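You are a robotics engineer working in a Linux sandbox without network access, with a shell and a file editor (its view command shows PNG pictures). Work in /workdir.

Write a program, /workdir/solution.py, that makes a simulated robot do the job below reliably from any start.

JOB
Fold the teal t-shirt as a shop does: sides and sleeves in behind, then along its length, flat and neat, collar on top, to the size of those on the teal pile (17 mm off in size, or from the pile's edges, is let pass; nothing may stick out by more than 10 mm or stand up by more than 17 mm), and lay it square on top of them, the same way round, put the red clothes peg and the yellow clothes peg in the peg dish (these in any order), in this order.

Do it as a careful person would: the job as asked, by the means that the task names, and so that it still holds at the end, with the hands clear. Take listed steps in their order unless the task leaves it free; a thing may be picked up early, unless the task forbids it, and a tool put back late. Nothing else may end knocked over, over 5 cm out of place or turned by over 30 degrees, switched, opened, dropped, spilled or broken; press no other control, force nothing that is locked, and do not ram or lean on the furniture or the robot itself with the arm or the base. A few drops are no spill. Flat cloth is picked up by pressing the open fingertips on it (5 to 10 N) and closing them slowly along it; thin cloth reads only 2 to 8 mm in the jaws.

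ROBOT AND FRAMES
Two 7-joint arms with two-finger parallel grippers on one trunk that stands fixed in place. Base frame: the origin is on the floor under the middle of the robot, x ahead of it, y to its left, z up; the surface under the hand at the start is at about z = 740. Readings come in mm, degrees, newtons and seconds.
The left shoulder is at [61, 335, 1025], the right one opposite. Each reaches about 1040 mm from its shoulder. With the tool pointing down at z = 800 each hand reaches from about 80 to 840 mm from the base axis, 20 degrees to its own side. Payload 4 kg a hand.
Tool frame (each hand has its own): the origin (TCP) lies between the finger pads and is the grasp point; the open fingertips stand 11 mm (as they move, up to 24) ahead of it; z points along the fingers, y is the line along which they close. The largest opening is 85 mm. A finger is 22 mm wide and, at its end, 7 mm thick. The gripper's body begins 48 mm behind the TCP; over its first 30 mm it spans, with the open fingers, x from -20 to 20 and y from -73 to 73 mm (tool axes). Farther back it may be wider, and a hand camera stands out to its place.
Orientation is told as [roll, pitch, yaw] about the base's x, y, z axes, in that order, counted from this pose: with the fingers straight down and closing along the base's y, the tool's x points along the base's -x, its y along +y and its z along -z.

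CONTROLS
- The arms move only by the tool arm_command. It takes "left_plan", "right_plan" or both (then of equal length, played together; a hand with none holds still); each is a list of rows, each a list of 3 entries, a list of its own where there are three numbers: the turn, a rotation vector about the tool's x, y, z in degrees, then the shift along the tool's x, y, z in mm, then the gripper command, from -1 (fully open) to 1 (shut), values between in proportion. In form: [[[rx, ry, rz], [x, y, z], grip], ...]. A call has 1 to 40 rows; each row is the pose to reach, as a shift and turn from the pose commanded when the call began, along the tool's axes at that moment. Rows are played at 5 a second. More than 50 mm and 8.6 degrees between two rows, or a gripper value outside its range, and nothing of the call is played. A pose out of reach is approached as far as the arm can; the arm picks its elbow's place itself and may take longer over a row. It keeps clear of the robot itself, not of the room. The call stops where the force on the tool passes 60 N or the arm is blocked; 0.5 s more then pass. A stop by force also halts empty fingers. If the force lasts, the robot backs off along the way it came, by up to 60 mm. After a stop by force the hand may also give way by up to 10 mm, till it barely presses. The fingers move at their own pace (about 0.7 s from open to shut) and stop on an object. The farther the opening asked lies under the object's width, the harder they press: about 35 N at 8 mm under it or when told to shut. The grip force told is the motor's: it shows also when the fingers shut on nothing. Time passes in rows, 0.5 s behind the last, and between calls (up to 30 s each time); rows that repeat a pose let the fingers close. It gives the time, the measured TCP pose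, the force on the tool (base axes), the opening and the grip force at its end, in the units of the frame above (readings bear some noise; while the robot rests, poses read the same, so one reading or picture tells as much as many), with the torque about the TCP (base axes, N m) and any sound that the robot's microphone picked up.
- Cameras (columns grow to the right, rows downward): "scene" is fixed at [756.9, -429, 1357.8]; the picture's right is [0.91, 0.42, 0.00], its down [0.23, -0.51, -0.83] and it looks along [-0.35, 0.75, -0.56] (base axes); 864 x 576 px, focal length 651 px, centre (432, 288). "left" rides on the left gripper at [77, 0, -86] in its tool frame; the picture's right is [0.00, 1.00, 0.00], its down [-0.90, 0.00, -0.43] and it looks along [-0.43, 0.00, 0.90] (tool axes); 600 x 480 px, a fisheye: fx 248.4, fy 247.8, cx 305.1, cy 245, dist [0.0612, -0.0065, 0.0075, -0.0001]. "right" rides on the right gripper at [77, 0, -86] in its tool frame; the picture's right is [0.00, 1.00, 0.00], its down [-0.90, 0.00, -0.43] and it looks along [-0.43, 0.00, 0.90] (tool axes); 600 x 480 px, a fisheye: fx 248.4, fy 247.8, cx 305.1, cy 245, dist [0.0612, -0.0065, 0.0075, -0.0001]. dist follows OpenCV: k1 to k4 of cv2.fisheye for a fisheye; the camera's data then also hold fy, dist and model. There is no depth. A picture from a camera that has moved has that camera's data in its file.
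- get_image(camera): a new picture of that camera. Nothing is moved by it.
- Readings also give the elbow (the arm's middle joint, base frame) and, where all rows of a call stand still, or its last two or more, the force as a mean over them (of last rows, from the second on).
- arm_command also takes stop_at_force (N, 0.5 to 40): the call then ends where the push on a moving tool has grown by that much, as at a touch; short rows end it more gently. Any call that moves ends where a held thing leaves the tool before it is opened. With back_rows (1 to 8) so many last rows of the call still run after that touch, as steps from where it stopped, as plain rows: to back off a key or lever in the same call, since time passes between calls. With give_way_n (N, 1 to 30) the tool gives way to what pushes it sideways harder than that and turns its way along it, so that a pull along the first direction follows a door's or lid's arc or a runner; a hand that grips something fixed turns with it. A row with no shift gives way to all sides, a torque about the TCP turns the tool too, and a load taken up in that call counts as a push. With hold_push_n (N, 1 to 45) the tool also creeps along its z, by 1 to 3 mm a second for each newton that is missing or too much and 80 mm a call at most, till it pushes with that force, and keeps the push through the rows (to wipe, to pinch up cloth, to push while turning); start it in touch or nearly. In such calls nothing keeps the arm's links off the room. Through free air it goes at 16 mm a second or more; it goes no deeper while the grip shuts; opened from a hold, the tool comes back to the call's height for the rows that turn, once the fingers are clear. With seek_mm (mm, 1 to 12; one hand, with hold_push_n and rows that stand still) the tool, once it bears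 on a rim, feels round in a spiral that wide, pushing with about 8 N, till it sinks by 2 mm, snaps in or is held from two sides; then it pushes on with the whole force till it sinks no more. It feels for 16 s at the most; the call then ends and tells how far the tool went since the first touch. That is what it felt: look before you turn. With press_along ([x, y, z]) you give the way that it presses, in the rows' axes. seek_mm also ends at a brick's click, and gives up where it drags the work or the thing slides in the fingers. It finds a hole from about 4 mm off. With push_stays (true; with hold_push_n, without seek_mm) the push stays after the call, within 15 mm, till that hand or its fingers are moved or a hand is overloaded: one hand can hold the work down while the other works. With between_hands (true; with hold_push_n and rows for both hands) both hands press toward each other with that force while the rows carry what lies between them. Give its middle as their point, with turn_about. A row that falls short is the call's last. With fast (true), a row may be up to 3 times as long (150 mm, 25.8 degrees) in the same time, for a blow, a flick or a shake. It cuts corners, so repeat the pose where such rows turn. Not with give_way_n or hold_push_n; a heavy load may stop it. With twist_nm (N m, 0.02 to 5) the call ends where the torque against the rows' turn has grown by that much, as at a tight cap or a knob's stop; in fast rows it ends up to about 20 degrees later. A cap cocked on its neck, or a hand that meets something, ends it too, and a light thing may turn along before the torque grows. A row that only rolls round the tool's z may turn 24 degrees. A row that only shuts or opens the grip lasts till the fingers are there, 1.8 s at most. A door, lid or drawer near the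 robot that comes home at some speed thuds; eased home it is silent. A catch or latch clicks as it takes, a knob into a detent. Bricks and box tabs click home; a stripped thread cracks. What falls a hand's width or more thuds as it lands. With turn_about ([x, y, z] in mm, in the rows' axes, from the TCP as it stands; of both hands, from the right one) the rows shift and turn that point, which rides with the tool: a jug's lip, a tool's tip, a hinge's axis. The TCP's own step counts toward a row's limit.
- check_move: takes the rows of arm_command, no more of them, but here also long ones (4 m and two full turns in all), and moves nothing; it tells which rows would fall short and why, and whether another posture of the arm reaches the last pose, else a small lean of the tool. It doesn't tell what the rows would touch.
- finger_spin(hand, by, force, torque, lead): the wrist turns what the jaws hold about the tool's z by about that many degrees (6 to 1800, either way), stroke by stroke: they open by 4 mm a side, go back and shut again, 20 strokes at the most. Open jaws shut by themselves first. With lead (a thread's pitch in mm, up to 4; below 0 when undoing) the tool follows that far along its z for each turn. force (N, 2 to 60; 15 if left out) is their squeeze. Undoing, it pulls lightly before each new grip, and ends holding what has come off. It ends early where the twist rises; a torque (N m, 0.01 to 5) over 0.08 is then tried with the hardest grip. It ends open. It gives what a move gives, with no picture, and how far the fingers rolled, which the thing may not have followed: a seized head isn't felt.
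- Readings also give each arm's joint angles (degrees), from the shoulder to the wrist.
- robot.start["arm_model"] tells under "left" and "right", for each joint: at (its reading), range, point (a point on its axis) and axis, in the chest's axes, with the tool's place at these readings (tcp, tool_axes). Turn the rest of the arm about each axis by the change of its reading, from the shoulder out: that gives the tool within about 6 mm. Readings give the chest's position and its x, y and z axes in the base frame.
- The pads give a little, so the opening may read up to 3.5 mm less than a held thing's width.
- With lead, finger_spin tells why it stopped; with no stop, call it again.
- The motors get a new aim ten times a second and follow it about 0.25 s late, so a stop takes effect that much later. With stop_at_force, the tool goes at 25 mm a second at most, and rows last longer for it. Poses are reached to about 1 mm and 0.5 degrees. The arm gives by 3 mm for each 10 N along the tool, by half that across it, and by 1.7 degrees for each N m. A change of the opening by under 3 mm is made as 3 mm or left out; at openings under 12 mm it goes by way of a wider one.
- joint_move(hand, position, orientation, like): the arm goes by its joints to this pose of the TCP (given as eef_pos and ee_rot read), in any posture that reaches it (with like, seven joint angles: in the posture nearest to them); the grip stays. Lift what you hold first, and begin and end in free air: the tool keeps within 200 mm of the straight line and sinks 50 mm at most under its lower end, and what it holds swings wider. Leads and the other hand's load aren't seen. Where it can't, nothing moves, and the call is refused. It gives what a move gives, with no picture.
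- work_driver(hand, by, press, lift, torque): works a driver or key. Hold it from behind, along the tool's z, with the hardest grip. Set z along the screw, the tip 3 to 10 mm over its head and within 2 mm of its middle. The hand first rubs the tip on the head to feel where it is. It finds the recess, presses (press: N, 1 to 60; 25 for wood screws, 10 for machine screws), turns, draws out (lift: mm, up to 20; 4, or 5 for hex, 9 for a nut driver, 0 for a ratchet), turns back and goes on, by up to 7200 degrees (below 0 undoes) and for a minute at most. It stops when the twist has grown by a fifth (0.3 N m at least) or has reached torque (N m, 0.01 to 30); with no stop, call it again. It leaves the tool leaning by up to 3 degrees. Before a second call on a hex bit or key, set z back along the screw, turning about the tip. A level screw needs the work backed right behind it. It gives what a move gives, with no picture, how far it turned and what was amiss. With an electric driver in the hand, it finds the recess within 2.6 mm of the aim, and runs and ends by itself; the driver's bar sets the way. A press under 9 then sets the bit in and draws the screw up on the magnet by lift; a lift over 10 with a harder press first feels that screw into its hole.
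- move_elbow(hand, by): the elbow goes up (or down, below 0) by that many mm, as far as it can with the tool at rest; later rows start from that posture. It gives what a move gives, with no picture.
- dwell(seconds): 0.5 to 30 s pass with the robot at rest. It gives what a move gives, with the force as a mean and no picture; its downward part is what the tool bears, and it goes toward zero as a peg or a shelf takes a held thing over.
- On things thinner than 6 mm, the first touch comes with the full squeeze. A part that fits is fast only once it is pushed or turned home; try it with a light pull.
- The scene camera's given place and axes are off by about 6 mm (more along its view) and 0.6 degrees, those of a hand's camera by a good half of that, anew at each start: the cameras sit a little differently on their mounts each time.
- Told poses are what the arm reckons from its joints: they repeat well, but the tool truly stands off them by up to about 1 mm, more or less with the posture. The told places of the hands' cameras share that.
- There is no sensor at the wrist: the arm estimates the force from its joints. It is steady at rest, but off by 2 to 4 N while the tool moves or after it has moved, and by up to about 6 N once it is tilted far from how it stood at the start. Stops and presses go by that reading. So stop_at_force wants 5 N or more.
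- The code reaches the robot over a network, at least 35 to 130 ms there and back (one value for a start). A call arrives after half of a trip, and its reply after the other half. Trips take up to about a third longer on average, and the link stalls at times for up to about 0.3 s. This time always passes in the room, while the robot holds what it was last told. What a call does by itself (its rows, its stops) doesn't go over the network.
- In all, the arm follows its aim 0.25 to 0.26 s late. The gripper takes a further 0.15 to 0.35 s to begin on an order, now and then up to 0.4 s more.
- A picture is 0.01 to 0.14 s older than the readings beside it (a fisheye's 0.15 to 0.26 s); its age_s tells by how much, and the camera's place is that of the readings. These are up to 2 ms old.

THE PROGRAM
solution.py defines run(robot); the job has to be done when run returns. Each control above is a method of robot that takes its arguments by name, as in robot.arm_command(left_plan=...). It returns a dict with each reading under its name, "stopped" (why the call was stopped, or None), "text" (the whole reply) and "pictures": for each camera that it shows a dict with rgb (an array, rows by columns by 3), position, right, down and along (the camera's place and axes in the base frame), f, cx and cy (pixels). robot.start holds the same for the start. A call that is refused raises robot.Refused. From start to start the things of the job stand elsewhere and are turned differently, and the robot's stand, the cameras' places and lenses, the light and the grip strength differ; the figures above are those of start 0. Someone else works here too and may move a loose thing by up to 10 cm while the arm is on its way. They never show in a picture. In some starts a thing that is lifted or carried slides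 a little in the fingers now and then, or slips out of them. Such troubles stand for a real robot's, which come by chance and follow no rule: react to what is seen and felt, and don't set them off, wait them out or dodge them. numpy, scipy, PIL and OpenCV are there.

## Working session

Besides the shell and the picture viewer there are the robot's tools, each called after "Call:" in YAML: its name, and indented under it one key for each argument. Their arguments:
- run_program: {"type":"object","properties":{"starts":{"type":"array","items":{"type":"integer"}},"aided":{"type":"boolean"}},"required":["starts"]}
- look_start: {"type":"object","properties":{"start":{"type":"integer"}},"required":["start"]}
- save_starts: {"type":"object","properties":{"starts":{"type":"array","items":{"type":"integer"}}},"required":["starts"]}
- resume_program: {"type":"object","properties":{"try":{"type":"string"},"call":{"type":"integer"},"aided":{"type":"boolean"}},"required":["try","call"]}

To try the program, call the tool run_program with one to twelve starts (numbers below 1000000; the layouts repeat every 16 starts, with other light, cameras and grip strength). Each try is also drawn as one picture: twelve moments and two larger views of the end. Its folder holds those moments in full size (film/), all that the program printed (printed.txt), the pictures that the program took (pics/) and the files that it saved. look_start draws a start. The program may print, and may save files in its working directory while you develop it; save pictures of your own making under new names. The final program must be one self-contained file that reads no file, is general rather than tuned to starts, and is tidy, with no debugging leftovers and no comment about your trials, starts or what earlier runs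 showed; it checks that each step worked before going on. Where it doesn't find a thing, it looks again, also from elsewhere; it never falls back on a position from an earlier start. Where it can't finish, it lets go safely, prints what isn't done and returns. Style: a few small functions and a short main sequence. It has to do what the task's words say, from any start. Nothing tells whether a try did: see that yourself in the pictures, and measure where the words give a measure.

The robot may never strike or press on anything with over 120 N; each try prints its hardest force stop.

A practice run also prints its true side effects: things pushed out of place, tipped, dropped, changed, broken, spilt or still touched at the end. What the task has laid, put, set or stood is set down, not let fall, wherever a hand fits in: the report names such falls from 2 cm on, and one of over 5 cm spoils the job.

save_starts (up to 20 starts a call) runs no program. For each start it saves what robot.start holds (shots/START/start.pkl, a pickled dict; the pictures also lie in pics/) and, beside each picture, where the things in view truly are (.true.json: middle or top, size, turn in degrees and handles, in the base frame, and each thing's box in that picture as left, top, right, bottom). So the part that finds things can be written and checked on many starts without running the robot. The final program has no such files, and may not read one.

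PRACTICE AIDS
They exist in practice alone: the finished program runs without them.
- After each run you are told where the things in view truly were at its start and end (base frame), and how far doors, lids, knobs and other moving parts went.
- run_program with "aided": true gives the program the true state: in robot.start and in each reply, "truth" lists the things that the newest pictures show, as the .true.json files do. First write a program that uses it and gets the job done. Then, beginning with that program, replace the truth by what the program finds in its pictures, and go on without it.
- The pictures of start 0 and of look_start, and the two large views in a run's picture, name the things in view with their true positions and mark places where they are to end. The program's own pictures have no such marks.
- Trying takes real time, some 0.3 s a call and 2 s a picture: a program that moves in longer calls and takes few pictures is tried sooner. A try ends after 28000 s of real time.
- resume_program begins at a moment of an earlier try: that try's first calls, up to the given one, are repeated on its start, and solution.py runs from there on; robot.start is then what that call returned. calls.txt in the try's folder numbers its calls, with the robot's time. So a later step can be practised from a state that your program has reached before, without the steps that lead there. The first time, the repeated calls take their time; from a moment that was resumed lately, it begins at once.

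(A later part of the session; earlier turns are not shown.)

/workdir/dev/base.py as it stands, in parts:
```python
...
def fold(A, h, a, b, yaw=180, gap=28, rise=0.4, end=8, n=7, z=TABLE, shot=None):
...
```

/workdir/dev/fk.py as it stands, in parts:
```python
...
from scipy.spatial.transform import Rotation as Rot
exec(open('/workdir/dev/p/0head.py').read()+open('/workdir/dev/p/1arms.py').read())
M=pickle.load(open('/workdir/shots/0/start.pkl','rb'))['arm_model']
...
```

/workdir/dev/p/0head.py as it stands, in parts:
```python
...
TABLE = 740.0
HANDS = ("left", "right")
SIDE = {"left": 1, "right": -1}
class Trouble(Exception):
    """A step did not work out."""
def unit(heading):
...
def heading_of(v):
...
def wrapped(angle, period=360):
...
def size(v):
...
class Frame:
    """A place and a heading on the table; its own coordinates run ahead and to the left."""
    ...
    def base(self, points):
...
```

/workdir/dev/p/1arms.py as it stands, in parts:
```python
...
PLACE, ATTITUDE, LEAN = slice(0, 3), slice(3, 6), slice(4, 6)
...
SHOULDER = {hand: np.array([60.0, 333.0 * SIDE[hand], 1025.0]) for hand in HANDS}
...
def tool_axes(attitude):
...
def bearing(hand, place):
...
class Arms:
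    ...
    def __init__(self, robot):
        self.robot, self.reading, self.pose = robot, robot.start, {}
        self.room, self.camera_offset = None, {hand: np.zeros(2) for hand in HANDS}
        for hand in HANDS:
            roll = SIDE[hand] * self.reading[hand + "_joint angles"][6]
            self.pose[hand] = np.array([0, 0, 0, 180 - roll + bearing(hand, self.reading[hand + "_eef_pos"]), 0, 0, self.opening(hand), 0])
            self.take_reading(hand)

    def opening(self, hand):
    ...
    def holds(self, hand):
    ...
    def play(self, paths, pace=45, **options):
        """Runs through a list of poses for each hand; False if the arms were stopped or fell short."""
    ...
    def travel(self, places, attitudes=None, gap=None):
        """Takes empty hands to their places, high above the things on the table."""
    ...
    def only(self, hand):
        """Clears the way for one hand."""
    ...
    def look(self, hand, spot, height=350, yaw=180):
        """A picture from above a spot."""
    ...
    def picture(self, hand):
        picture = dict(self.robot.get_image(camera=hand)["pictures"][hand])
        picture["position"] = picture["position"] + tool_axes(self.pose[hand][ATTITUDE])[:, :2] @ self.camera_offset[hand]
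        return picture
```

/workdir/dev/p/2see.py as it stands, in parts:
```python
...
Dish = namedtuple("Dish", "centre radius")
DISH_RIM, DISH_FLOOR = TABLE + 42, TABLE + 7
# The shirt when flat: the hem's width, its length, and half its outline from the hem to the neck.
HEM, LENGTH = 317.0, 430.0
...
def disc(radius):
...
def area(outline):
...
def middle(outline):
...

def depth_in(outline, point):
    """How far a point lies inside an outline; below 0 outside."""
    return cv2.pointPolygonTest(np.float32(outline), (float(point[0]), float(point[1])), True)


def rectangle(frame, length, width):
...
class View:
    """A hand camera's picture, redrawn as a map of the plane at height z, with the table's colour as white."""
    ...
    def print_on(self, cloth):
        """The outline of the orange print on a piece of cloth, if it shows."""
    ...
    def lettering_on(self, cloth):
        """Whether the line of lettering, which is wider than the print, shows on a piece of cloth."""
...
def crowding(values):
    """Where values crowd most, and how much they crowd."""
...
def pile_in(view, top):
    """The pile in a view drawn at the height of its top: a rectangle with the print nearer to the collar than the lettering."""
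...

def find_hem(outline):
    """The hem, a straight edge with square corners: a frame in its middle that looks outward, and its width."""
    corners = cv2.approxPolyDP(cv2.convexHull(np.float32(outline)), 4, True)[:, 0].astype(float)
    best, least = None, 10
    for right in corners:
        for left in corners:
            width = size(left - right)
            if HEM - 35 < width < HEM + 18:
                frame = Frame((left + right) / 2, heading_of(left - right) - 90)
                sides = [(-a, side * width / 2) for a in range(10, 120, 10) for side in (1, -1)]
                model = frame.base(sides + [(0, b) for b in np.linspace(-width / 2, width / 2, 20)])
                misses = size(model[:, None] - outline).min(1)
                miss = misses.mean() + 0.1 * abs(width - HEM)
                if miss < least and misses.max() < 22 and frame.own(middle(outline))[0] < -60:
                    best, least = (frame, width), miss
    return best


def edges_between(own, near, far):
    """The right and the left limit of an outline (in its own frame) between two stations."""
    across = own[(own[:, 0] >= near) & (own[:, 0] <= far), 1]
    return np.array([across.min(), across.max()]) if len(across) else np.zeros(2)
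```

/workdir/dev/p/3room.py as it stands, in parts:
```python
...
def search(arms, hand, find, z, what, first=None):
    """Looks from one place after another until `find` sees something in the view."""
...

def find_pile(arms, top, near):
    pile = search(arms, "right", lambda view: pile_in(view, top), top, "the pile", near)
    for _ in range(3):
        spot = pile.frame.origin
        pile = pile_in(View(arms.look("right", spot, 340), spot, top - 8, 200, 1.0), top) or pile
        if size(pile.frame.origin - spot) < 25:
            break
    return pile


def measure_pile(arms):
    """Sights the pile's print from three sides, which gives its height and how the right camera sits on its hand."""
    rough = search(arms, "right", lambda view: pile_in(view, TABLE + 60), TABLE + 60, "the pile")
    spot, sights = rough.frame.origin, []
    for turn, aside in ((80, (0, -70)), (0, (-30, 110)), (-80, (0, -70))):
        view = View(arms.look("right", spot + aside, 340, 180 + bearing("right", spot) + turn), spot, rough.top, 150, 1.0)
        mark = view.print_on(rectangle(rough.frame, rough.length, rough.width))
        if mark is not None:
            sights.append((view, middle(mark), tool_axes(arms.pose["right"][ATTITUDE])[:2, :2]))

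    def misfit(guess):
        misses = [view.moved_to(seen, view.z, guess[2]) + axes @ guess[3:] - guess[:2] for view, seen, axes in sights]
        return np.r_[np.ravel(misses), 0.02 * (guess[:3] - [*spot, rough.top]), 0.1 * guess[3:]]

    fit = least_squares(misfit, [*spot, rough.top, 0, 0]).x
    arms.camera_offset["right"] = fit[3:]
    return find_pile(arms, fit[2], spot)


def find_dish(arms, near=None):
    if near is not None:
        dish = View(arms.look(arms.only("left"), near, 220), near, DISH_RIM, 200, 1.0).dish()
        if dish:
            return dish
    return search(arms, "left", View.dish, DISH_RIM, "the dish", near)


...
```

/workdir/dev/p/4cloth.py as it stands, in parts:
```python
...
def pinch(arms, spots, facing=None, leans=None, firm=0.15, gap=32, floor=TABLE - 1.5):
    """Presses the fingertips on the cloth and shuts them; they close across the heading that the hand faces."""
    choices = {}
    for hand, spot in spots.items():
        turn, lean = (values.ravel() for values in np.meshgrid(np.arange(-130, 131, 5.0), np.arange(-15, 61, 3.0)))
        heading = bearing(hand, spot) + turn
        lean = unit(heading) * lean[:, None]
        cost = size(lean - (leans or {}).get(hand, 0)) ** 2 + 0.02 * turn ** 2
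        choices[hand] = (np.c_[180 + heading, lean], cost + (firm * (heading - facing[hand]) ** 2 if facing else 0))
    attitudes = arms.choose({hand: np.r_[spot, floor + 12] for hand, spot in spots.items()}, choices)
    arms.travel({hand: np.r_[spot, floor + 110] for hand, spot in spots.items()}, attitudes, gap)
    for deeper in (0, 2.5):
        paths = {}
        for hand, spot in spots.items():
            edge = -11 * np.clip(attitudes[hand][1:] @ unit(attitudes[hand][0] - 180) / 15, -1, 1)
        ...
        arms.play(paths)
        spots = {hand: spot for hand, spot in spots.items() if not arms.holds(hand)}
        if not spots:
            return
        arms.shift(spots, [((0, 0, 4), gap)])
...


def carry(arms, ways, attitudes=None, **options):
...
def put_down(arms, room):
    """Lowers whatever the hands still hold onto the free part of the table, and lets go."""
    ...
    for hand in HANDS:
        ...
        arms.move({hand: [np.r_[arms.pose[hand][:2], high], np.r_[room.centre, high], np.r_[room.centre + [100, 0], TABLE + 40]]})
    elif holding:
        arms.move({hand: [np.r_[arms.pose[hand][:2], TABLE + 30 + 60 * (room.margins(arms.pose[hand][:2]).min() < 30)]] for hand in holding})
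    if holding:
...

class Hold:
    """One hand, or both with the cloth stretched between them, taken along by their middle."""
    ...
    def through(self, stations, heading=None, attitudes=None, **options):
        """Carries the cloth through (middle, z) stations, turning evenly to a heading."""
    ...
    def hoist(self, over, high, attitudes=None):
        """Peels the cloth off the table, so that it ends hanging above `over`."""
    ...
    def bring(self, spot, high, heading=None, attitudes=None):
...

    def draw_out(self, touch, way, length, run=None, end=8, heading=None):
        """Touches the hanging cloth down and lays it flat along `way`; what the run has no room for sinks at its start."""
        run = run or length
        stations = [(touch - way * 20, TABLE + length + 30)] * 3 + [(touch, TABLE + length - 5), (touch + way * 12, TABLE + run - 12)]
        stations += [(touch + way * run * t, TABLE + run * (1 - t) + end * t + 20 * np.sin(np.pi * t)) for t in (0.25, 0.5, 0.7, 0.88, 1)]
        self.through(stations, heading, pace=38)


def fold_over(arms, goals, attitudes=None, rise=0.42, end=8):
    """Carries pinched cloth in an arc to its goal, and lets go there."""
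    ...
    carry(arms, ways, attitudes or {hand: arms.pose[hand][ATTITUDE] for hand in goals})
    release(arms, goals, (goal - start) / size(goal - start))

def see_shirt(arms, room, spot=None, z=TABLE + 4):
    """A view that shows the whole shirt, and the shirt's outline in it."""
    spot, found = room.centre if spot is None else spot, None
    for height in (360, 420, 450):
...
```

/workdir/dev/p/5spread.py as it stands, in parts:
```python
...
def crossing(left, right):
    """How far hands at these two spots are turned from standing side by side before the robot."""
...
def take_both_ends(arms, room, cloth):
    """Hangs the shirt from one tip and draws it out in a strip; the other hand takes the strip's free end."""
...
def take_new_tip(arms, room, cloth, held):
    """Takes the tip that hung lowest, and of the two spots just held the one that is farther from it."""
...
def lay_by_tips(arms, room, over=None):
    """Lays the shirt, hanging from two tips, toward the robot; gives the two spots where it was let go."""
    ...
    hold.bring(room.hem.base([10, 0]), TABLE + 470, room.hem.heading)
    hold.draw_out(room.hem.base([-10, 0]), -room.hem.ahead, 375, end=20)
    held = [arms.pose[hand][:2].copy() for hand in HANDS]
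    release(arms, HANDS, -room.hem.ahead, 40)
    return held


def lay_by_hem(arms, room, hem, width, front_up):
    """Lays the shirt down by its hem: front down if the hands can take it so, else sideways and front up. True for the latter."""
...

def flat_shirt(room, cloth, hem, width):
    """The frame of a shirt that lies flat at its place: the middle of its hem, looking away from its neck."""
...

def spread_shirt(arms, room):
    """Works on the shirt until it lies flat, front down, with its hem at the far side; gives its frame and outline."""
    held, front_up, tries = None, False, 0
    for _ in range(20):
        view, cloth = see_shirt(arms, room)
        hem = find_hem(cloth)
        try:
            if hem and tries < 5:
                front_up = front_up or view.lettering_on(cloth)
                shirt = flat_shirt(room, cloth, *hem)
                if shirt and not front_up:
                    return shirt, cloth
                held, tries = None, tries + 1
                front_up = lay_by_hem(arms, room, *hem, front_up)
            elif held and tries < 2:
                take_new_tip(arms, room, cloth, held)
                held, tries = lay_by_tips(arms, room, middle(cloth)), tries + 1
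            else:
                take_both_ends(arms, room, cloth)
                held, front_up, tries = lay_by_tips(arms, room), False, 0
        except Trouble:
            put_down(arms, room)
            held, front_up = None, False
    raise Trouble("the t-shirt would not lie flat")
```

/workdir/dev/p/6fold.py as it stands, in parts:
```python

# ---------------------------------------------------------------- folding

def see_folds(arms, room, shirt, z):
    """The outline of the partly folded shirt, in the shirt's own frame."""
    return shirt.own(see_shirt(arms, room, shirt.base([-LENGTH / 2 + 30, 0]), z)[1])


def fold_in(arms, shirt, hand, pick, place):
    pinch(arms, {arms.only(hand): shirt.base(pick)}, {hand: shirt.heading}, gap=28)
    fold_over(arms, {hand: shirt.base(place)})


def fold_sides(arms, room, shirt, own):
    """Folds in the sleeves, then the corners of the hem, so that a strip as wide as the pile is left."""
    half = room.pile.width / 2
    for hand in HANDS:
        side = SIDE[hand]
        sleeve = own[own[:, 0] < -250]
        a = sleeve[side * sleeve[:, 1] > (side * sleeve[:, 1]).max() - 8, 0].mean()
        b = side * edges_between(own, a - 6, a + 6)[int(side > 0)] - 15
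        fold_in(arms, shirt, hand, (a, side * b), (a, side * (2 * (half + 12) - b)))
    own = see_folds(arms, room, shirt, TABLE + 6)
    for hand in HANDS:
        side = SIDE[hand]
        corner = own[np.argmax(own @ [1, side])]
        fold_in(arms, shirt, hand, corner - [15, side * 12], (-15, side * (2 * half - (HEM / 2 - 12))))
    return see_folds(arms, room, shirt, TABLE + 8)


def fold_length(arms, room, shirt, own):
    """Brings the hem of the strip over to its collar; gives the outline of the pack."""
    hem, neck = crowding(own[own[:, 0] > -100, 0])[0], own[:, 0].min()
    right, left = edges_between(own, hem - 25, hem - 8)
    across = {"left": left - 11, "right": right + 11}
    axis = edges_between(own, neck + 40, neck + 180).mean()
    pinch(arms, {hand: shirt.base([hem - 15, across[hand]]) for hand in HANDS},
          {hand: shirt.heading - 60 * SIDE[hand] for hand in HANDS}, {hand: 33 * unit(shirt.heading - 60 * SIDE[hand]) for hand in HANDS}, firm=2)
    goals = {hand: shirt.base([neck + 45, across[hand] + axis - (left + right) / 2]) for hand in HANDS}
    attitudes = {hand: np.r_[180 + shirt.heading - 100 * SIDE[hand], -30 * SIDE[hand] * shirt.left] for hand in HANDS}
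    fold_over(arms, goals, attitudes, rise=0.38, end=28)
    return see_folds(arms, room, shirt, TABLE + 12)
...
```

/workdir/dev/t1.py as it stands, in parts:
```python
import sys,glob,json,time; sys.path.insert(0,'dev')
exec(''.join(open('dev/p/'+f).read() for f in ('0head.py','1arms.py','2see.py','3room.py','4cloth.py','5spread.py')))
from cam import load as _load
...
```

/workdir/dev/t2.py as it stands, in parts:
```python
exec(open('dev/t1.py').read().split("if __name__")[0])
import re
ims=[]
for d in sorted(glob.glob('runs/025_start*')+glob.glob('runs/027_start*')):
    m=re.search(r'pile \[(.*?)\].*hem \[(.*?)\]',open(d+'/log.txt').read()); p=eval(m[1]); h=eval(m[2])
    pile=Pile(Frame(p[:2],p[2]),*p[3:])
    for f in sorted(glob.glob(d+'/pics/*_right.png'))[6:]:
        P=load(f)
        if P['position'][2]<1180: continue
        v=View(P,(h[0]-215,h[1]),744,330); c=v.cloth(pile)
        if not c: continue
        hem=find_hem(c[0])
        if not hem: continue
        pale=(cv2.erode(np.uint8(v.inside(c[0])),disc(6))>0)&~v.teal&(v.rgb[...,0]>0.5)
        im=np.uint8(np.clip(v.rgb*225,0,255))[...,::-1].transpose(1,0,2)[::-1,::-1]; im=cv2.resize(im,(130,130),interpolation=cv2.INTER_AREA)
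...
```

Call:
resume_program:
  try: "028_start0"
  call: 73
  aided: true

```text
start 0: the program ran to its end; ended at 385 s after 65 calls; force stops 0; side effects: none; picture: runs/031_start0/film.png
truly, at the start (base frame, mm): teal t-shirt middle [601.0, -22.0, 766.0], its own corners (two of the hem, then the upper outer ends) [[615.0, -34.0, 741.0], [604.0, 31.0, 741.0], [597.0, 73.0, 745.0], [636.0, -114.0, 741.0]], the middle of its top edge [642.0, 86.0, 741.0], 24% lying open; clothes peg middle [497.0, 387.0, 747.0], turned -79.0 degrees; dish top [694.0, 419.0, 747.0], turned -52.0 degrees; clothes peg middle [419.0, 441.0, 747.0], turned 128.0 degrees
truly, at the end (base frame, mm): teal t-shirt middle [551.0, -315.0, 814.0], its own corners (two of the hem, then the upper outer ends) [[640.0, -303.0, 805.0], [599.0, -391.0, 808.0], [589.0, -370.0, 809.0], [611.0, -326.0, 811.0]], the middle of its top edge [663.0, -363.0, 804.0], 29% lying open; clothes peg middle [497.0, 387.0, 747.0], turned -79.0 degrees; dish top [694.0, 419.0, 747.0], turned -52.0 degrees; clothes peg middle [419.0, 441.0, 747.0], turned 128.0 degrees; folded teal t-shirt middle [571.0, -325.0, 792.0], turned -113.0 degrees; folded teal t-shirt middle [576.0, -321.0, 771.0], turned -112.0 degrees; folded teal t-shirt middle [568.0, -323.0, 750.0], turned -115.0 degrees; peg dish middle [694.0, 419.0, 761.0], turned -52.0 degrees
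```

```bash
cd /workdir; grep -E "^##" runs/031_start0/log.txt | grep -v dbg | cut -c1-200; python dev/sc.py 031_start0 4
```

```text
## folds a [-421, 17] edges [[-105, 106], [-198, 201], [-142, 155], [-101, 104], [-84, 89], [-77, 84]]
##   true {'own_corners': [[-8, 33], [9, -30], [-323, -177], [-302, 186]], 'neck': [-406, 5]} top 774.0
## top hem corners 774.0 centre [604.0, 90.0, 748.0] call 15
## picks [[-297, 191], [-333, 201]]
## picks [[-312, 183], [-341, 194]]
## folds a [-417, 16] edges [[-88, 98], [-88, 93], [-89, 87], [-84, 84], [-82, 79], [-73, 79]]
##   true {'own_corners': [[-6, 12], [-2, -13], [-358, -26], [-350, 23]], 'neck': [-404, 3]} top 770.0
## top strip 770.0 centre [596.0, 88.0, 747.0] call 30
## felt 747.190356933108 [-4.2, 0.2, 1.8]
## top strip patted 769.0 centre [596.0, 88.0, 747.0] call 35
## fold_length t=294 call 35 23:48
## folds a [-413, -199] edges [[-88, 96], [-92, 94], [-92, 94], [-92, 92], [-92, 91], [-90, 92]]
##   true {'own_corners': [[-389, 27], [-398, -8], [-354, -32], [-343, 16]], 'neck': [-401, 2]} top 785.0
## top pack 785.0 centre [512.0, 95.0, 753.0] call 44
## lay_on_pile t=319 call 44 23:50
## on pile a [-114, 111] edges [[-91, 96], [-94, 90], [-99, 95], [-102, 96], [-98, 88]] print [0, -5]
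##   true {'corners': [[92, 89], [-92, 94], [-100, -81], [92, -99]], 'own_corners': [[55, 46], [53, -50], [36, -35], [38, 15]], 'neck': [101, 1]} top 852.0
## felt 812.1906819390287 [-1.2, -1.2, 2.4]
## side 2 838.0 centre [551.0, -315.0, 814.0] call 61
## on pile a [-126, 111] edges [[-86, 89], [-94, 89], [-99, 95], [-102, 96], [-98, 90]] print [-3, -5]
##   true {'corners': [[92, 89], [-112, 89], [-112, -74], [92, -99]], 'own_corners': [[56, 46], [53, -51], [36, -35], [38, 14]], 'neck': [101, 1]} top 838.0
## end 384.6 23:53
```

View /workdir/pics/m.png

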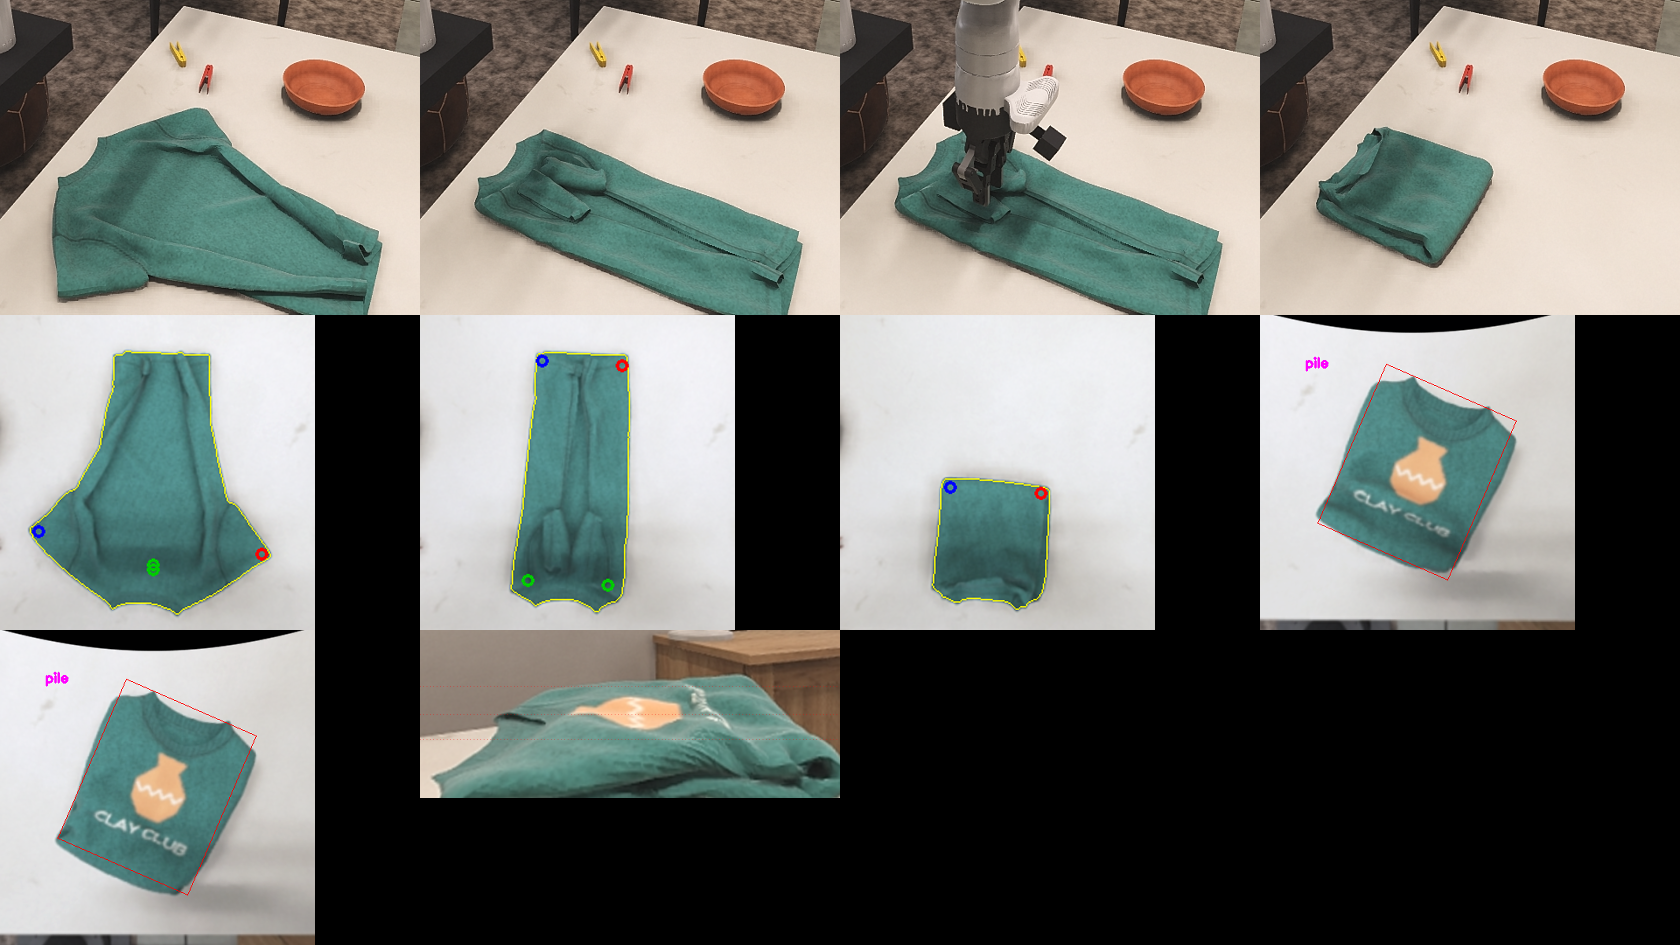

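```bash
cd /workdir && cp -r dev/p dev/p_028 && python - <<'E'
import re
def sub(f,a,b,n=1):
    s=open('dev/p/'+f).read(); assert a in s,(f,a); open('dev/p/'+f,'w').write(s.replace(a,b,n))
def func(f,name,new):
    s=open('dev/p/'+f).read()
    m=re.search(r'^def %s\(.*?(?=^\n\n(?:def |class |# ---)|\Z)'%name,s,re.S|re.M); assert m,name
    s=s[:m.start()]+new.strip('\n')+('\n' if new.strip() else '')+s[m.end()+(0 if new.strip() else 2):]
    open('dev/p/'+f,'w').write(s)
open('dev/ed.py','w').write('''import re
def sub(f,a,b,n=1):
    s=open('/workdir/dev/p/'+f).read(); assert a in s,(f,a); open('/workdir/dev/p/'+f,'w').write(s.replace(a,b,n))
def func(f,name,new):
    s=open('/workdir/dev/p/'+f).read()
    m=re.search(r'^def %s\\(.*?(?=^\\n\\n(?:def |class |# ---)|\\Z)'%name,s,re.S|re.M); assert m,name
    s=s[:m.start()]+new.strip('\\n')+('\\n' if new.strip() else '')+s[m.end()+(0 if new.strip() else 2):]
    open('/workdir/dev/p/'+f,'w').write(s)
''')
sub('1arms.py','{hand: np.zeros(2) for hand in HANDS}','{hand: np.zeros(3) for hand in HANDS}')
sub('1arms.py','tool_axes(self.pose[hand][ATTITUDE])[:, :2] @ self.camera_offset[hand]','tool_axes(self.pose[hand][ATTITUDE]) @ self.camera_offset[hand]')
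func('2see.py','depth_in','')
func('2see.py','find_hem','''
def edges_between(own, near, far):
    """The right and the left limit of an outline (in its own frame) between two stations."""
    across = own[(own[:, 0] >= near) & (own[:, 0] <= far), 1]
    return np.array([across.min(), across.max()]) if len(across) else np.zeros(2)


def edges_at(own, stations):
    return np.array([edges_between(own, a - 8, a + 8) for a in stations])


def centred(frame, stations, edges):
    """The frame moved onto the line that runs midway between these edges."""
    slope, offset = np.polyfit(stations, edges.mean(1), 1)
    return Frame(frame.base([0, offset]), frame.heading + np.degrees(slope))


def corner_of(own, side):
    """A spot to pinch in the far left (1) or far right (-1) corner of an outline."""
    return own[np.argmax(own @ [1, side])] - [14, side * 13]


def find_hem(outline, toward=None):
    """The hem, a straight edge between two parallel sides: a frame in its middle that looks outward."""
    best, least = None, 6.5
    for heading in np.arange(0, 360, 1.5) if toward is None else toward + np.arange(-30, 30, 1.5):
        frame = Frame(middle(outline), heading)
        own = frame.own(outline)
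        end = np.median(own[own[:, 0] > own[:, 0].max() - 25, 0])
        right, left = np.median(edges_at(own, end - np.arange(30, 140, 20)), 0)
        if end > 70 and abs(left - right - HEM) < 26:
            model = [(end - a, b) for a in range(30, 140, 10) for b in (right, left)] + [(end, b) for b in np.linspace(right + 30, left - 30, 20)]
            misses = size(np.array(model)[:, None] - own).min(1)
            miss = misses.mean() + 0.08 * abs(left - right - HEM)
            if miss < least and misses.max() < 24:
                best, least = Frame(frame.base([end, (left + right) / 2]), heading), miss
    return best
''')
s=open('dev/p/2see.py').read(); i=s.rindex('\n\ndef edges_between'); open('dev/p/2see.py','w').write(s[:i])
E
tail -12 dev/p/2see.py; cat > dev/t3.py <<'E'
import glob,cv2,numpy as np,sys,time
exec(open('/workdir/dev/p/0head.py').read()+open('/workdir/dev/p/1arms.py').read()+open('/workdir/dev/p/2see.py').read())
found,other=[],[]
for f in sorted(glob.glob('/workdir/runs/02[5-8]*/dbg_*.png')):
    im=cv2.imread(f)
    if im.shape[0]!=440: continue
    m=(((im[...,0]==0)&(im[...,1]==255)&(im[...,2]==255))).astype(np.uint8)
    mg=((im[...,0]==255)&(im[...,1]==0)&(im[...,2]==255)); mg[:80,:100]=0
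    mk=((im[...,0]==255)&(im[...,1]==0)&(im[...,2]==0))|((im[...,0]==0)&(im[...,1]==0)&(im[...,2]==255))
    if m.sum()<50: continue
    b,g,r=im.astype(float).transpose(2,0,1)
    teal=((g>1.24*r)&(g>0.85*b)&(b>1.05*r))|(m>0)
    near=cv2.dilate(m,np.ones((9,9)))>0
    full=np.zeros_like(m); c=max(cv2.findContours(cv2.dilate(m,np.ones((13,13))),0,1)[0],key=cv2.contourArea); cv2.fillPoly(full,[c],1)
    full=cv2.erode(full,np.ones((13,13)))|m
    c=max(cv2.findContours(cv2.morphologyEx(full,cv2.MORPH_OPEN,disc(1)),0,1)[0],key=cv2.contourArea)[:,0]*2.0
    if area(c)<45000: continue
    h=find_hem(c)
    old=mg.sum()>20
    if bool(h)!=old or (h is None and area(c)>95000):
        if h: cv2.polylines(im,[np.int32(h.base([(-100,158),(0,158),(0,-158),(-100,-158)])/2)],False,(0,0,255),2)
        im=cv2.resize(im[50:390,50:390],(170,170),interpolation=cv2.INTER_AREA); cv2.putText(im,f[14:17]+f[23:-4].replace('/dbg',''),(2,165),0,0.4,(0,0,255) if h else (255,0,0),1)
        (found if h else other).append(im)
ims=found+other; print(len(found),len(other))
while len(ims)%10: ims.append(ims[0]*0)
cv2.imwrite('/workdir/pics/m.png',np.vstack([np.hstack(ims[i:i+10]) for i in range(0,len(ims),10)]))
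E
time python dev/t3.py
```

```text
    for heading in np.arange(0, 360, 1.5) if toward is None else toward + np.arange(-30, 30, 1.5):
        frame = Frame(middle(outline), heading)
        own = frame.own(outline)
        end = np.median(own[own[:, 0] > own[:, 0].max() - 25, 0])
        right, left = np.median(edges_at(own, end - np.arange(30, 140, 20)), 0)
        if end > 70 and abs(left - right - HEM) < 26:
            model = [(end - a, b) for a in range(30, 140, 10) for b in (right, left)] + [(end, b) for b in np.linspace(right + 30, left - 30, 20)]
            misses = size(np.array(model)[:, None] - own).min(1)
            miss = misses.mean() + 0.08 * abs(left - right - HEM)
            if miss < least and misses.max() < 24:
                best, least = Frame(frame.base([end, (left + right) / 2]), heading), miss
    return best
31 19
real	0m9.851s
user	0m9.844s
sys	0m0.148s
```

View /workdir/pics/m.png

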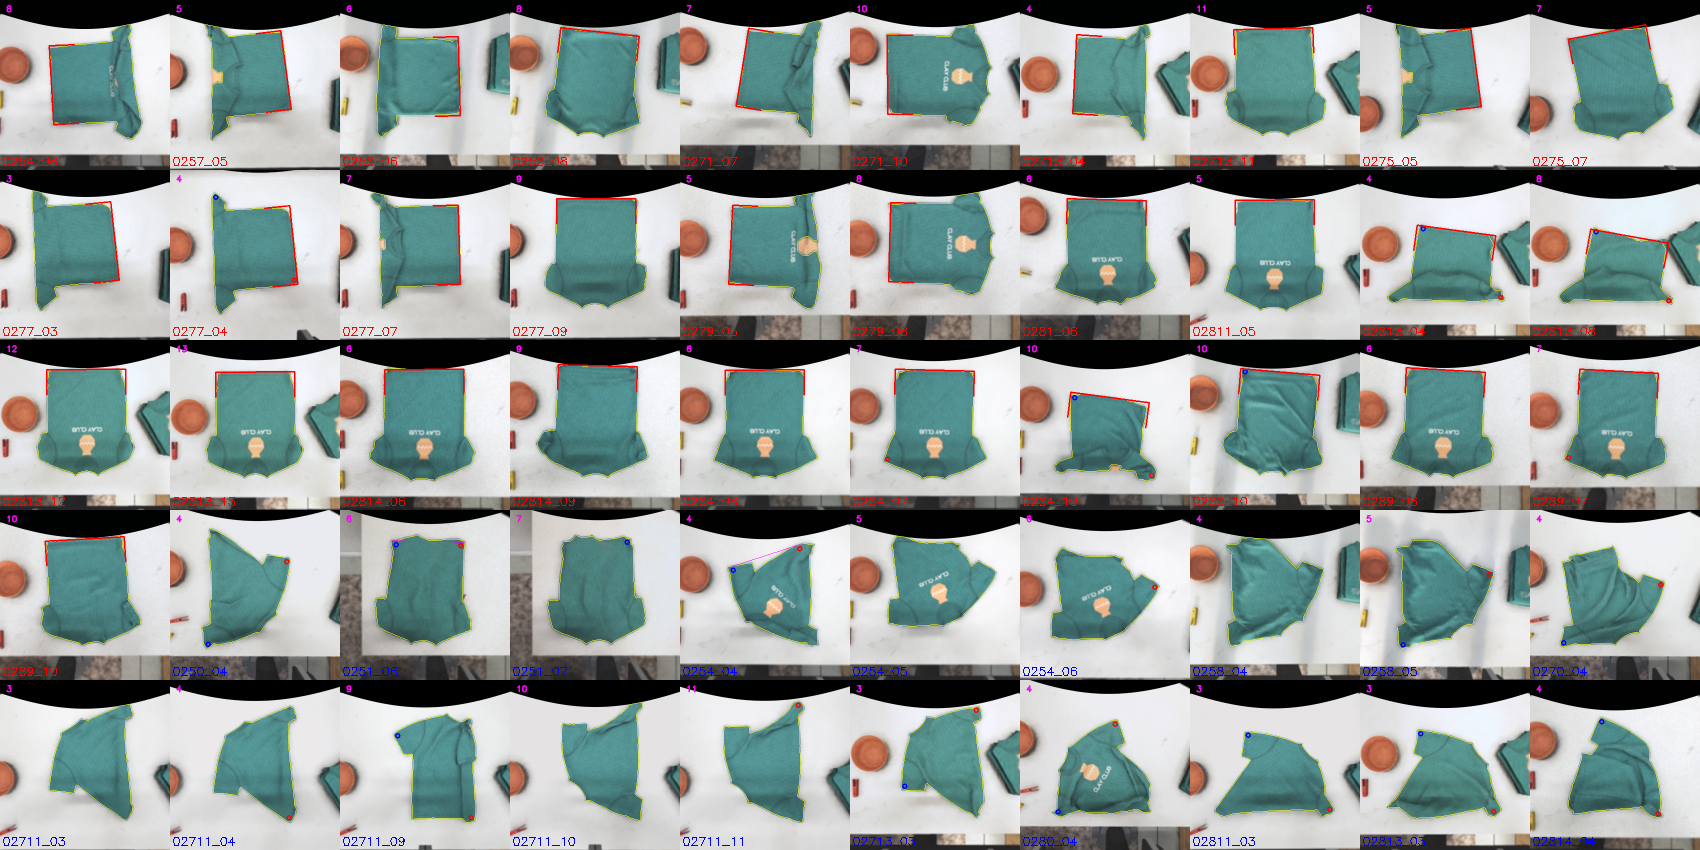

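```bash
cd /workdir && python - <<'E'
exec(open('dev/ed.py').read())
# ---- room
sub('2see.py','DISH_RIM, DISH_FLOOR = TABLE + 42, TABLE + 7','DISH_RIM, DISH_FLOOR = TABLE + 42, TABLE + 7\nPRINT_BELOW_TOP = 5')
func('3room.py','find_pile','''
def find_pile(arms, top, near):
    pile = search(arms, "right", lambda view: pile_in(view, top), top, "the pile", near)
    for _ in range(3):
        spot = pile.frame.origin
        pile = pile_in(View(arms.look("right", spot, 340), spot, top - 13, 200, 1.0), top) or pile
        if size(pile.frame.origin - spot) < 25:
            break
    return pile


def feel_top(arms, spot, top):
    """The height at which the right hand's fingertips meet what was seen at about that height."""
    arms.travel({"right": np.r_[spot, top + 70]}, gap=30)
    arms.shift(["right"], [((0, 0, top + 30 - arms.pose["right"][Z]), 30)])
    touched = not arms.shift(["right"], [((0, 0, -55), 30)], stop_at_force=9)
    felt = arms.pose["right"][Z]
    arms.shift(["right"], [((0, 0, 50), 30)])
    return felt if touched and abs(felt - top) < 22 else top
''')
sub('3room.py','''    arms.camera_offset["right"] = fit[3:]
    return find_pile(arms, fit[2], spot)''','''    top = feel_top(arms, fit[:2], fit[2] + PRINT_BELOW_TOP)
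    arms.camera_offset["right"] = np.r_[fit[3:], fit[2] + PRINT_BELOW_TOP - top]
    return find_pile(arms, top, fit[:2])''')
sub('3room.py','''    """Sights the pile's print from three sides, which gives its height and how the right camera sits on its hand."""''',
 '''    """Sights the pile's print from three sides and feels its height, which also tells how the right camera sits on its hand."""''')
sub('3room.py','near, 220), near','near, 130), near')
# ---- cloth
sub('4cloth.py','''        spots = {hand: spot for hand, spot in spots.items() if not arms.holds(hand)}
''','''        spots = {hand: spot for hand, spot in spots.items() if not arms.holds(hand) or arms.opening(hand) > 18}
''')
func('4cloth.py','release','''
def release(arms, edges, gap=28):
    """Opens each hand and wipes the pinched-up pleat over, the way in which the cloth's edge lies."""
    arms.shift(edges, [((0, 0, 0), gap)])
    paths = {}
    for hand, way in edges.items():
        closing = unit(heading_of(tool_axes(arms.pose[hand][ATTITUDE])[:, 1]))
        wipe = closing * np.sign(closing @ way)
        paths[hand] = [arms.pose[hand] + np.r_[wipe * by, up, np.zeros(5)] for by, up in ((13, 0), (26, 2), (30, 45), (30, 60))]
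    arms.play(paths)
''')
sub('4cloth.py','''    if holding:
        release(arms, holding, np.zeros(2), 50)''','''    if holding:
        release(arms, dict.fromkeys(holding, np.zeros(2)), 50)''')
sub('4cloth.py','''        """Touches the hanging cloth down and lays it flat along `way`; what the run has no room for sinks at its start."""
        run = run or length
        stations = [(touch - way * 20, TABLE + length + 30)] * 3 + [(touch, TABLE + length - 5), (touch + way * 12, TABLE + run - 12)]
        stations += [(touch + way * run * t, TABLE + run * (1 - t) + end * t + 20 * np.sin(np.pi * t)) for t in (0.25, 0.5, 0.7, 0.88, 1)]
        self.through(stations, heading, pace=38)
''','''        """Touches the hanging cloth down and lays it along `way`; a run longer than the cloth draws it taut."""
        high = min(run, length)
        stations = [(touch - way * 20, TABLE + length + 30)] * 3 + [(touch, TABLE + length - 5), (touch + way * 12, TABLE + high - 12)]
        stations += [(touch + way * run * t, TABLE + high * (1 - t) + end * t + 16 * np.sin(np.pi * t)) for t in (0.25, 0.5, 0.7, 0.88, 1)]
        self.through(stations, heading, pace=38)

    def let_go(self, way, gap=30):
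        release(self.arms, {hand: way + SIDE[hand] * unit(self.heading + 90) for hand in self.hands}, gap)
''')
sub('4cloth.py','length, run=None, end=8','length, run, end=8')
sub('4cloth.py','release(arms, goals, (goal - start) / size(goal - start))','release(arms, dict.fromkeys(goals, goal - start))')
sub('4cloth.py','spot, found = room.centre if spot is None else spot, None','spot, found = room.centre + [30, 0] if spot is None else spot, None')
# ---- spread
sub('5spread.py','-room.hem.ahead, 375, end=20)','-room.hem.ahead, 375, 375, end=20)')
sub('5spread.py','    release(arms, HANDS, -room.hem.ahead, 40)\n','    hold.let_go(-room.hem.ahead, 40)\n')
func('5spread.py','lay_by_hem','''
def lay_by_hem(arms, room, cloth, hem, front_up):
    """Lays the shirt down by its hem: front down if the hands can take it so, else sideways and front up. Gives the hem's heading."""
    left, right = (hem.base(corner_of(hem.own(cloth), side)) for side in ((-1, 1) if front_up else (1, -1)))
    sideways = abs(crossing(left, right)) > 108
    if sideways:
        left, right = right, left
    spots, heading = {"left": left, "right": right}, 90 * -room.side if sideways else room.hem.heading
    if front_up == sideways:
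        turn = heading - wrapped(heading_of(left - right) - 90)
        pinch(arms, spots, {hand: bearing(hand, spot) - turn / 2 for hand, spot in spots.items()}, gap=30)
    else:
        pinch(arms, spots, dict.fromkeys(HANDS, wrapped(hem.heading + 90, 180)), firm=1, gap=32)
    hold, way = Hold(arms, (size(left - right) + HEM - 30) / 2), unit(heading)
    hold.hoist(hem.base([-200, 0]), TABLE + 530)
    if sideways:
        hold.bring(room.centre + [30, 0] - way * 130, TABLE + 530, heading * 0.6)
        hold.draw_out(room.centre + [30, 0] - way * 110, way, LENGTH - 15, 240, heading=heading)
    else:
        hold.bring(room.hem.base([-LENGTH - 65, 0]), TABLE + 530, heading)
        hold.draw_out(room.hem.base([-LENGTH - 45, 0]), way, LENGTH - 15, LENGTH + 25)
    hold.let_go(way)
    return heading
''')
func('5spread.py','flat_shirt','''
def flat_shirt(room, cloth, hem):
    """The frame of a shirt that lies flat at its place: the middle of its hem, looking away from its neck."""
    own = hem.own(cloth)
    length = -own[:, 0].min()
    body, neck, chest = edges_at(own, (-50, -130, -210)), edges_between(own, -length, 14 - length), edges_between(own, -350, -270)
    if (size(hem.origin - room.hem.origin) < 50 and abs(wrapped(hem.heading - room.hem.heading)) < 10 and abs(length - LENGTH) < 16
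            and np.diff(body).min() > HEM - 18 and 70 < np.diff(neck)[0] < 190 and abs(neck.mean()) < 20 and min(chest * [-1, 1]) > HEM / 2 + 15):
        return centred(hem, [-50, -130, -210, -length, -length], np.r_[body, [neck, neck]])
''')
func('5spread.py','spread_shirt','''
def spread_shirt(arms, room):
    """Works on the shirt until it lies flat, front down, with its hem at the far side; gives its frame and outline."""
    held, toward, tip_lays, hem_lays = None, None, 0, 0
    for _ in range(30):
        view, cloth = see_shirt(arms, room)
        hem = find_hem(cloth, toward)
        front_up = toward not in (None, room.hem.heading) or view.lettering_on(cloth)
        shirt = hem and not front_up and flat_shirt(room, cloth, hem)
        if shirt:
            return shirt, shirt.own(cloth)
        try:
            if hem and hem_lays < 6:
                held, toward, hem_lays = None, lay_by_hem(arms, room, cloth, hem, front_up), hem_lays + 1
            elif held and tip_lays < 4:
                take_new_tip(arms, room, cloth, held)
                held, tip_lays = lay_by_tips(arms, room, middle(cloth)), tip_lays + 1
            else:
                take_both_ends(arms, room, cloth)
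                held, toward, tip_lays, hem_lays = lay_by_tips(arms, room), None, 1, 0
        except Trouble:
            put_down(arms, room)
            held, toward = None, None
    raise Trouble("the t-shirt would not lie flat")
''')
open('dev/p/6fold.py','w').write('''

# ---------------------------------------------------------------- folding

def see_folds(arms, room, shirt, z):
    """The outline of the partly folded shirt, in the shirt's own frame."""
    return shirt.own(see_shirt(arms, room, shirt.base([-LENGTH / 2 + 30, 0]), z)[1])


def sleeve_tip(own, side):
    sleeve = own[own[:, 0] < -230]
    station = sleeve[side * sleeve[:, 1] > (side * sleeve[:, 1]).max() - 8, 0].mean()
    return np.array([station, edges_between(own, station - 6, station + 6)[int(side > 0)] - side * 15])


def fold_sides(arms, room, shirt, flat):
    """Folds in the corners of the hem, then the sleeves, so that a strip as wide as the pile is left."""
    def fold_in(hand, pick, flat_spot):
        pinch(arms, {arms.only(hand): shirt.base(pick)}, {hand: shirt.heading}, gap=28)
        fold_over(arms, {hand: shirt.base([flat_spot[0], SIDE[hand] * (room.pile.width + 11) - flat_spot[1]])})

    for hand in HANDS:
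        fold_in(hand, corner_of(flat, SIDE[hand]), [-15, SIDE[hand] * (HEM / 2 - 13)])
    own = see_folds(arms, room, shirt, TABLE + 6)
    for hand in HANDS:
        fold_in(hand, sleeve_tip(own, SIDE[hand]), sleeve_tip(flat, SIDE[hand]))
    return see_folds(arms, room, shirt, TABLE + 8)


def fold_length(arms, room, shirt, own):
    """Brings the hem of the strip over to its collar; gives the outline of the pack."""
    hem, neck = crowding(own[own[:, 0] > own[:, 0].max() - 60, 0])[0], own[:, 0].min()
    right, left = edges_between(own, hem - 25, hem - 8)
    if abs(hem - neck - LENGTH) > 30 or abs(left - right - room.pile.width) > 50:
        raise Trouble("the sides did not fold in evenly")
    across = {"left": left - 11, "right": right + 11}
    axis = edges_between(own, neck + 40, neck + 180).mean()
    pinch(arms, {hand: shirt.base([hem - 15, across[hand]]) for hand in HANDS},
          {hand: shirt.heading - 60 * SIDE[hand] for hand in HANDS}, {hand: 33 * unit(shirt.heading - 60 * SIDE[hand]) for hand in HANDS}, firm=2)
    goals = {hand: shirt.base([neck + 45, across[hand] + axis - (left + right) / 2]) for hand in HANDS}
    attitudes = {hand: np.r_[180 + shirt.heading - 100 * SIDE[hand], -30 * SIDE[hand] * shirt.left] for hand in HANDS}
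    fold_over(arms, goals, attitudes, rise=0.38, end=28)
    return see_folds(arms, room, shirt, TABLE + 12)


def measure_pack(room, shirt, own):
    """The folded shirt's frame, at the middle of its fold and looking away from its collar, and its width."""
    end = crowding(own[own[:, 0] > own[:, 0].max() - 60, 0])[0]
    stations = np.arange(-25, -175, -35)
    edges = edges_at(own, end + stations)
    widths = np.diff(edges).ravel()
    if not (-22 < end - own[:, 0].min() - room.pile.length < 10 and -14 < widths.max() - room.pile.width < 20 and np.ptp(widths) < 28):
        raise Trouble("the folded t-shirt is not of the pile's size")
    return centred(Frame(shirt.base([end, 0]), shirt.heading), stations, edges), widths[0]


# ---------------------------------------------------------------- stacking

def slide_pile(arms, room, goal):
    """Pushes the pile sideways to a new frame, low down with both fingertips, and measures it anew."""
    pile, turn = room.pile, goal.heading - room.pile.frame.heading
    ahead, left = Frame(pile.frame.origin, goal.heading - turn / 2).own(goal.origin)
    side, slant = np.sign(left), np.clip(ahead / abs(left), -0.6, 0.6)
    shift = Frame([0, 0], goal.heading - turn / 2).base([slant * abs(left), left])

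    def pose(share, off, z=TABLE + 9, gap=66):
        frame = Frame(pile.frame.origin + shift * share, pile.frame.heading + turn * share)
        return np.r_[frame.base([-slant * pile.width / 2, -side * (pile.width / 2 + off)]), z, 270 + frame.heading, 16 * side * frame.left, gap, 0]

    above = pose(0, 42, pile.top + 90)
    arms.travel({arms.only("right"): above[PLACE]}, {"right": above[ATTITUDE]}, 66)
    arms.play({"right": [pose(0, 42, TABLE + 90)]})
    if arms.play({"right": [pose(0, 42)]}, stop_at_force=12):
        arms.play({"right": [pose(share, 10) for share in np.linspace(0, 1, 5)]}, stop_at_force=30)
    arms.shift(["right"], [((0, 0, 0), 80), (np.r_[-side * 28 * goal.left, 0], 80)])
    arms.shift(["right"], [(np.r_[-side * 20 * goal.left, 130], 80)])
    room.pile = pile._replace(frame=find_pile(arms, pile.top, goal.origin).frame)


def beyond_reach(frame):
    """How far the far corner of the pile, were it here, lies beyond the left hand's easy reach."""
    return size(frame.base([100, 74]) - SHOULDER["left"][:2]) - 950


def bring_pile_near(arms, room, pack):
    """Slides the pile toward the folded shirt, no farther than it takes for both hands to reach over it."""
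    for _ in range(3):
        pile = room.pile
        if beyond_reach(pile.frame) < 0:
            return

        def cost(goal):
            corners = rectangle(goal, pile.length, pile.width)
            cramped = max(pack.own(corners)[:, 1].max() + pile.width / 2 + 50, room.near + 15 - corners[:, 0].min(), 0)
            return size(goal.origin - pile.frame.origin) + 2 * abs(goal.heading - pile.frame.heading) + 20 * max(beyond_reach(goal) + 20, 0) + 30 * cramped

        goals = [Frame(Frame(pile.frame.origin, pile.frame.heading + turn / 2).base([slant * by, by]), pile.frame.heading + turn)
                 for by in range(25, 400, 5) for slant in (0, -0.2, -0.4) for turn in (0, 0.05 * by, 0.1 * by)]
        slide_pile(arms, room, min(goals, key=cost))


def put_pile_back(arms, room, home):
    for _ in range(3):
        if abs(room.pile.frame.own(home.origin)[1]) > 15:
            slide_pile(arms, room, home)
    if size(room.pile.frame.origin - home.origin) > 40 or abs(room.pile.frame.heading - home.heading) > 20:
        raise Trouble("the pile is not back at its place")


def lay_on_pile(arms, room, pack, width, aim):
    """Takes the pack by its fold, so that it hangs collar down, and lays it on the pile from the far edge to the near one."""
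    place, top = Frame(room.pile.frame.base(aim), room.pile.frame.heading), room.pile.top
    spots = {hand: pack.base([-14, SIDE[hand] * (width / 2 - 16)]) for hand in HANDS}
    pinch(arms, spots, dict.fromkeys(HANDS, pack.heading - 90), {"left": -42 * pack.left, "right": 0}, firm=4, gap=44, floor=TABLE + 1)

    def attitudes(frame, tip=0):
        return {"left": np.r_[90 + frame.heading, tip * frame.ahead - 42 * frame.left], "right": np.r_[90 + frame.heading, tip * frame.ahead]}

    hold = Hold(arms)
    hold.through([(pack.base([-back, 0]), TABLE + up) for back, up in ((24, 60), (54, 130), (104, 200), (134, 270), (134, 310))],
                 attitudes=attitudes(pack), pace=35)
    hold.bring(place.base([100, 0]), top + 262, place.heading, attitudes(place))
    stations = ((120, 225), (102, 195), (64, 168), (16, 128), (-28, 86), (-54, 52), (-70, 26), (-74, 12))
    hold.through([(place.base([ahead, 0]), top + up) for ahead, up in stations], attitudes=attitudes(place, 20), pace=30)
    release(arms, dict.fromkeys(HANDS, -place.ahead), 30)


def pat_flat(arms, room):
    """Presses down the middle of the laid shirt, then its fold."""
    frame, top = room.pile.frame, room.pile.top
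    attitude = np.r_[180 + frame.heading, 0, 0]
    spots = [frame.base(spot) for spot in ((25, 0), (-20, 0), (-86, 0), (-86, 58), (-86, -58))]
    arms.travel({arms.only("right"): np.r_[spots[0], top + 90]}, {"right": attitude}, 30)
    arms.play({"right": [np.r_[spot, top + up, attitude, 30, 0] for spot in spots for up in (56, 11, 11, 56)]})


def offset_on_pile(arms, room):
    """How far the laid shirt is from the pile's middle (ahead, left), and whether it lies well."""
    pile = room.pile
    view = View(arms.look(arms.only("right"), pile.frame.origin, 340), pile.frame.origin, pile.top + 12, 220, 1.0)
    laid = pile_in(view, pile.top)
    if laid is None:
        return np.zeros(2), False
    own = pile.frame.own(view.cloth()[0])
    mark = pile.frame.own(middle(view.print_on(view.cloth()[0])))
    beyond = (np.abs(own).max(0) - [pile.length / 2, pile.width / 2]).max()
    return mark, beyond < 20 and np.abs(mark).max() < 15 and abs(laid.frame.heading - pile.frame.heading) < 7


def take_off_pile(arms, room):
    """Moves the shirt from the pile back to the free part of the table, unless it can be taken there."""
    pile = room.pile
    if not View(arms.look(arms.only("right"), pile.frame.origin + [0, 150], 420), pile.frame.origin + [0, 150], half=440).cloth(pile):
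        pinch(arms, {"right": pile.frame.base([-60, 0])}, gap=44, floor=pile.top + 1)
        carry(arms, {"right": [np.r_[pile.frame.origin, pile.top + up] for up in (150, 450)]})
        put_down(arms, room)


def fold_and_stack(arms, room, aim):
    """One go at the shirt; gives its offset on the pile and whether it lies well there."""
    shirt, flat = spread_shirt(arms, room)
    pack, width = measure_pack(room, shirt, fold_length(arms, room, shirt, fold_sides(arms, room, shirt, flat)))
    room.pile = find_pile(arms, room.pile.top, room.pile.frame.origin)
    home = room.pile.frame
    try:
        bring_pile_near(arms, room, pack)
        lay_on_pile(arms, room, pack, width, aim)
        pat_flat(arms, room)
        return offset_on_pile(arms, room)
    finally:
        put_down(arms, room)
        put_pile_back(arms, room, home)


def stack_shirt(arms, room):
    aim = np.zeros(2)
    for attempt in range(4):
        try:
            if attempt:
                take_off_pile(arms, room)
            offset, good = fold_and_stack(arms, room, aim)
            if good:
                return
            aim = np.clip(aim - offset / 2, -12, 12)
        except Trouble:
            put_down(arms, room)
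    raise Trouble("the t-shirt does not lie neatly folded on the pile")
''')
E
python - <<'E'
import cv2,numpy as np,glob,json
ims=[]
for d in ['028_start0','027_start0','027_start2','027_start5','027_start7']:
    f=sorted(glob.glob(f'/workdir/runs/{d}/pics/*_left.png'))[-1]
    ims.append(cv2.resize(cv2.imread(f)[40:280,185:425],(340,340),interpolation=cv2.INTER_CUBIC))
cv2.imwrite('/workdir/pics/m.png',np.hstack(ims))
E
```

```text
(no output)
```

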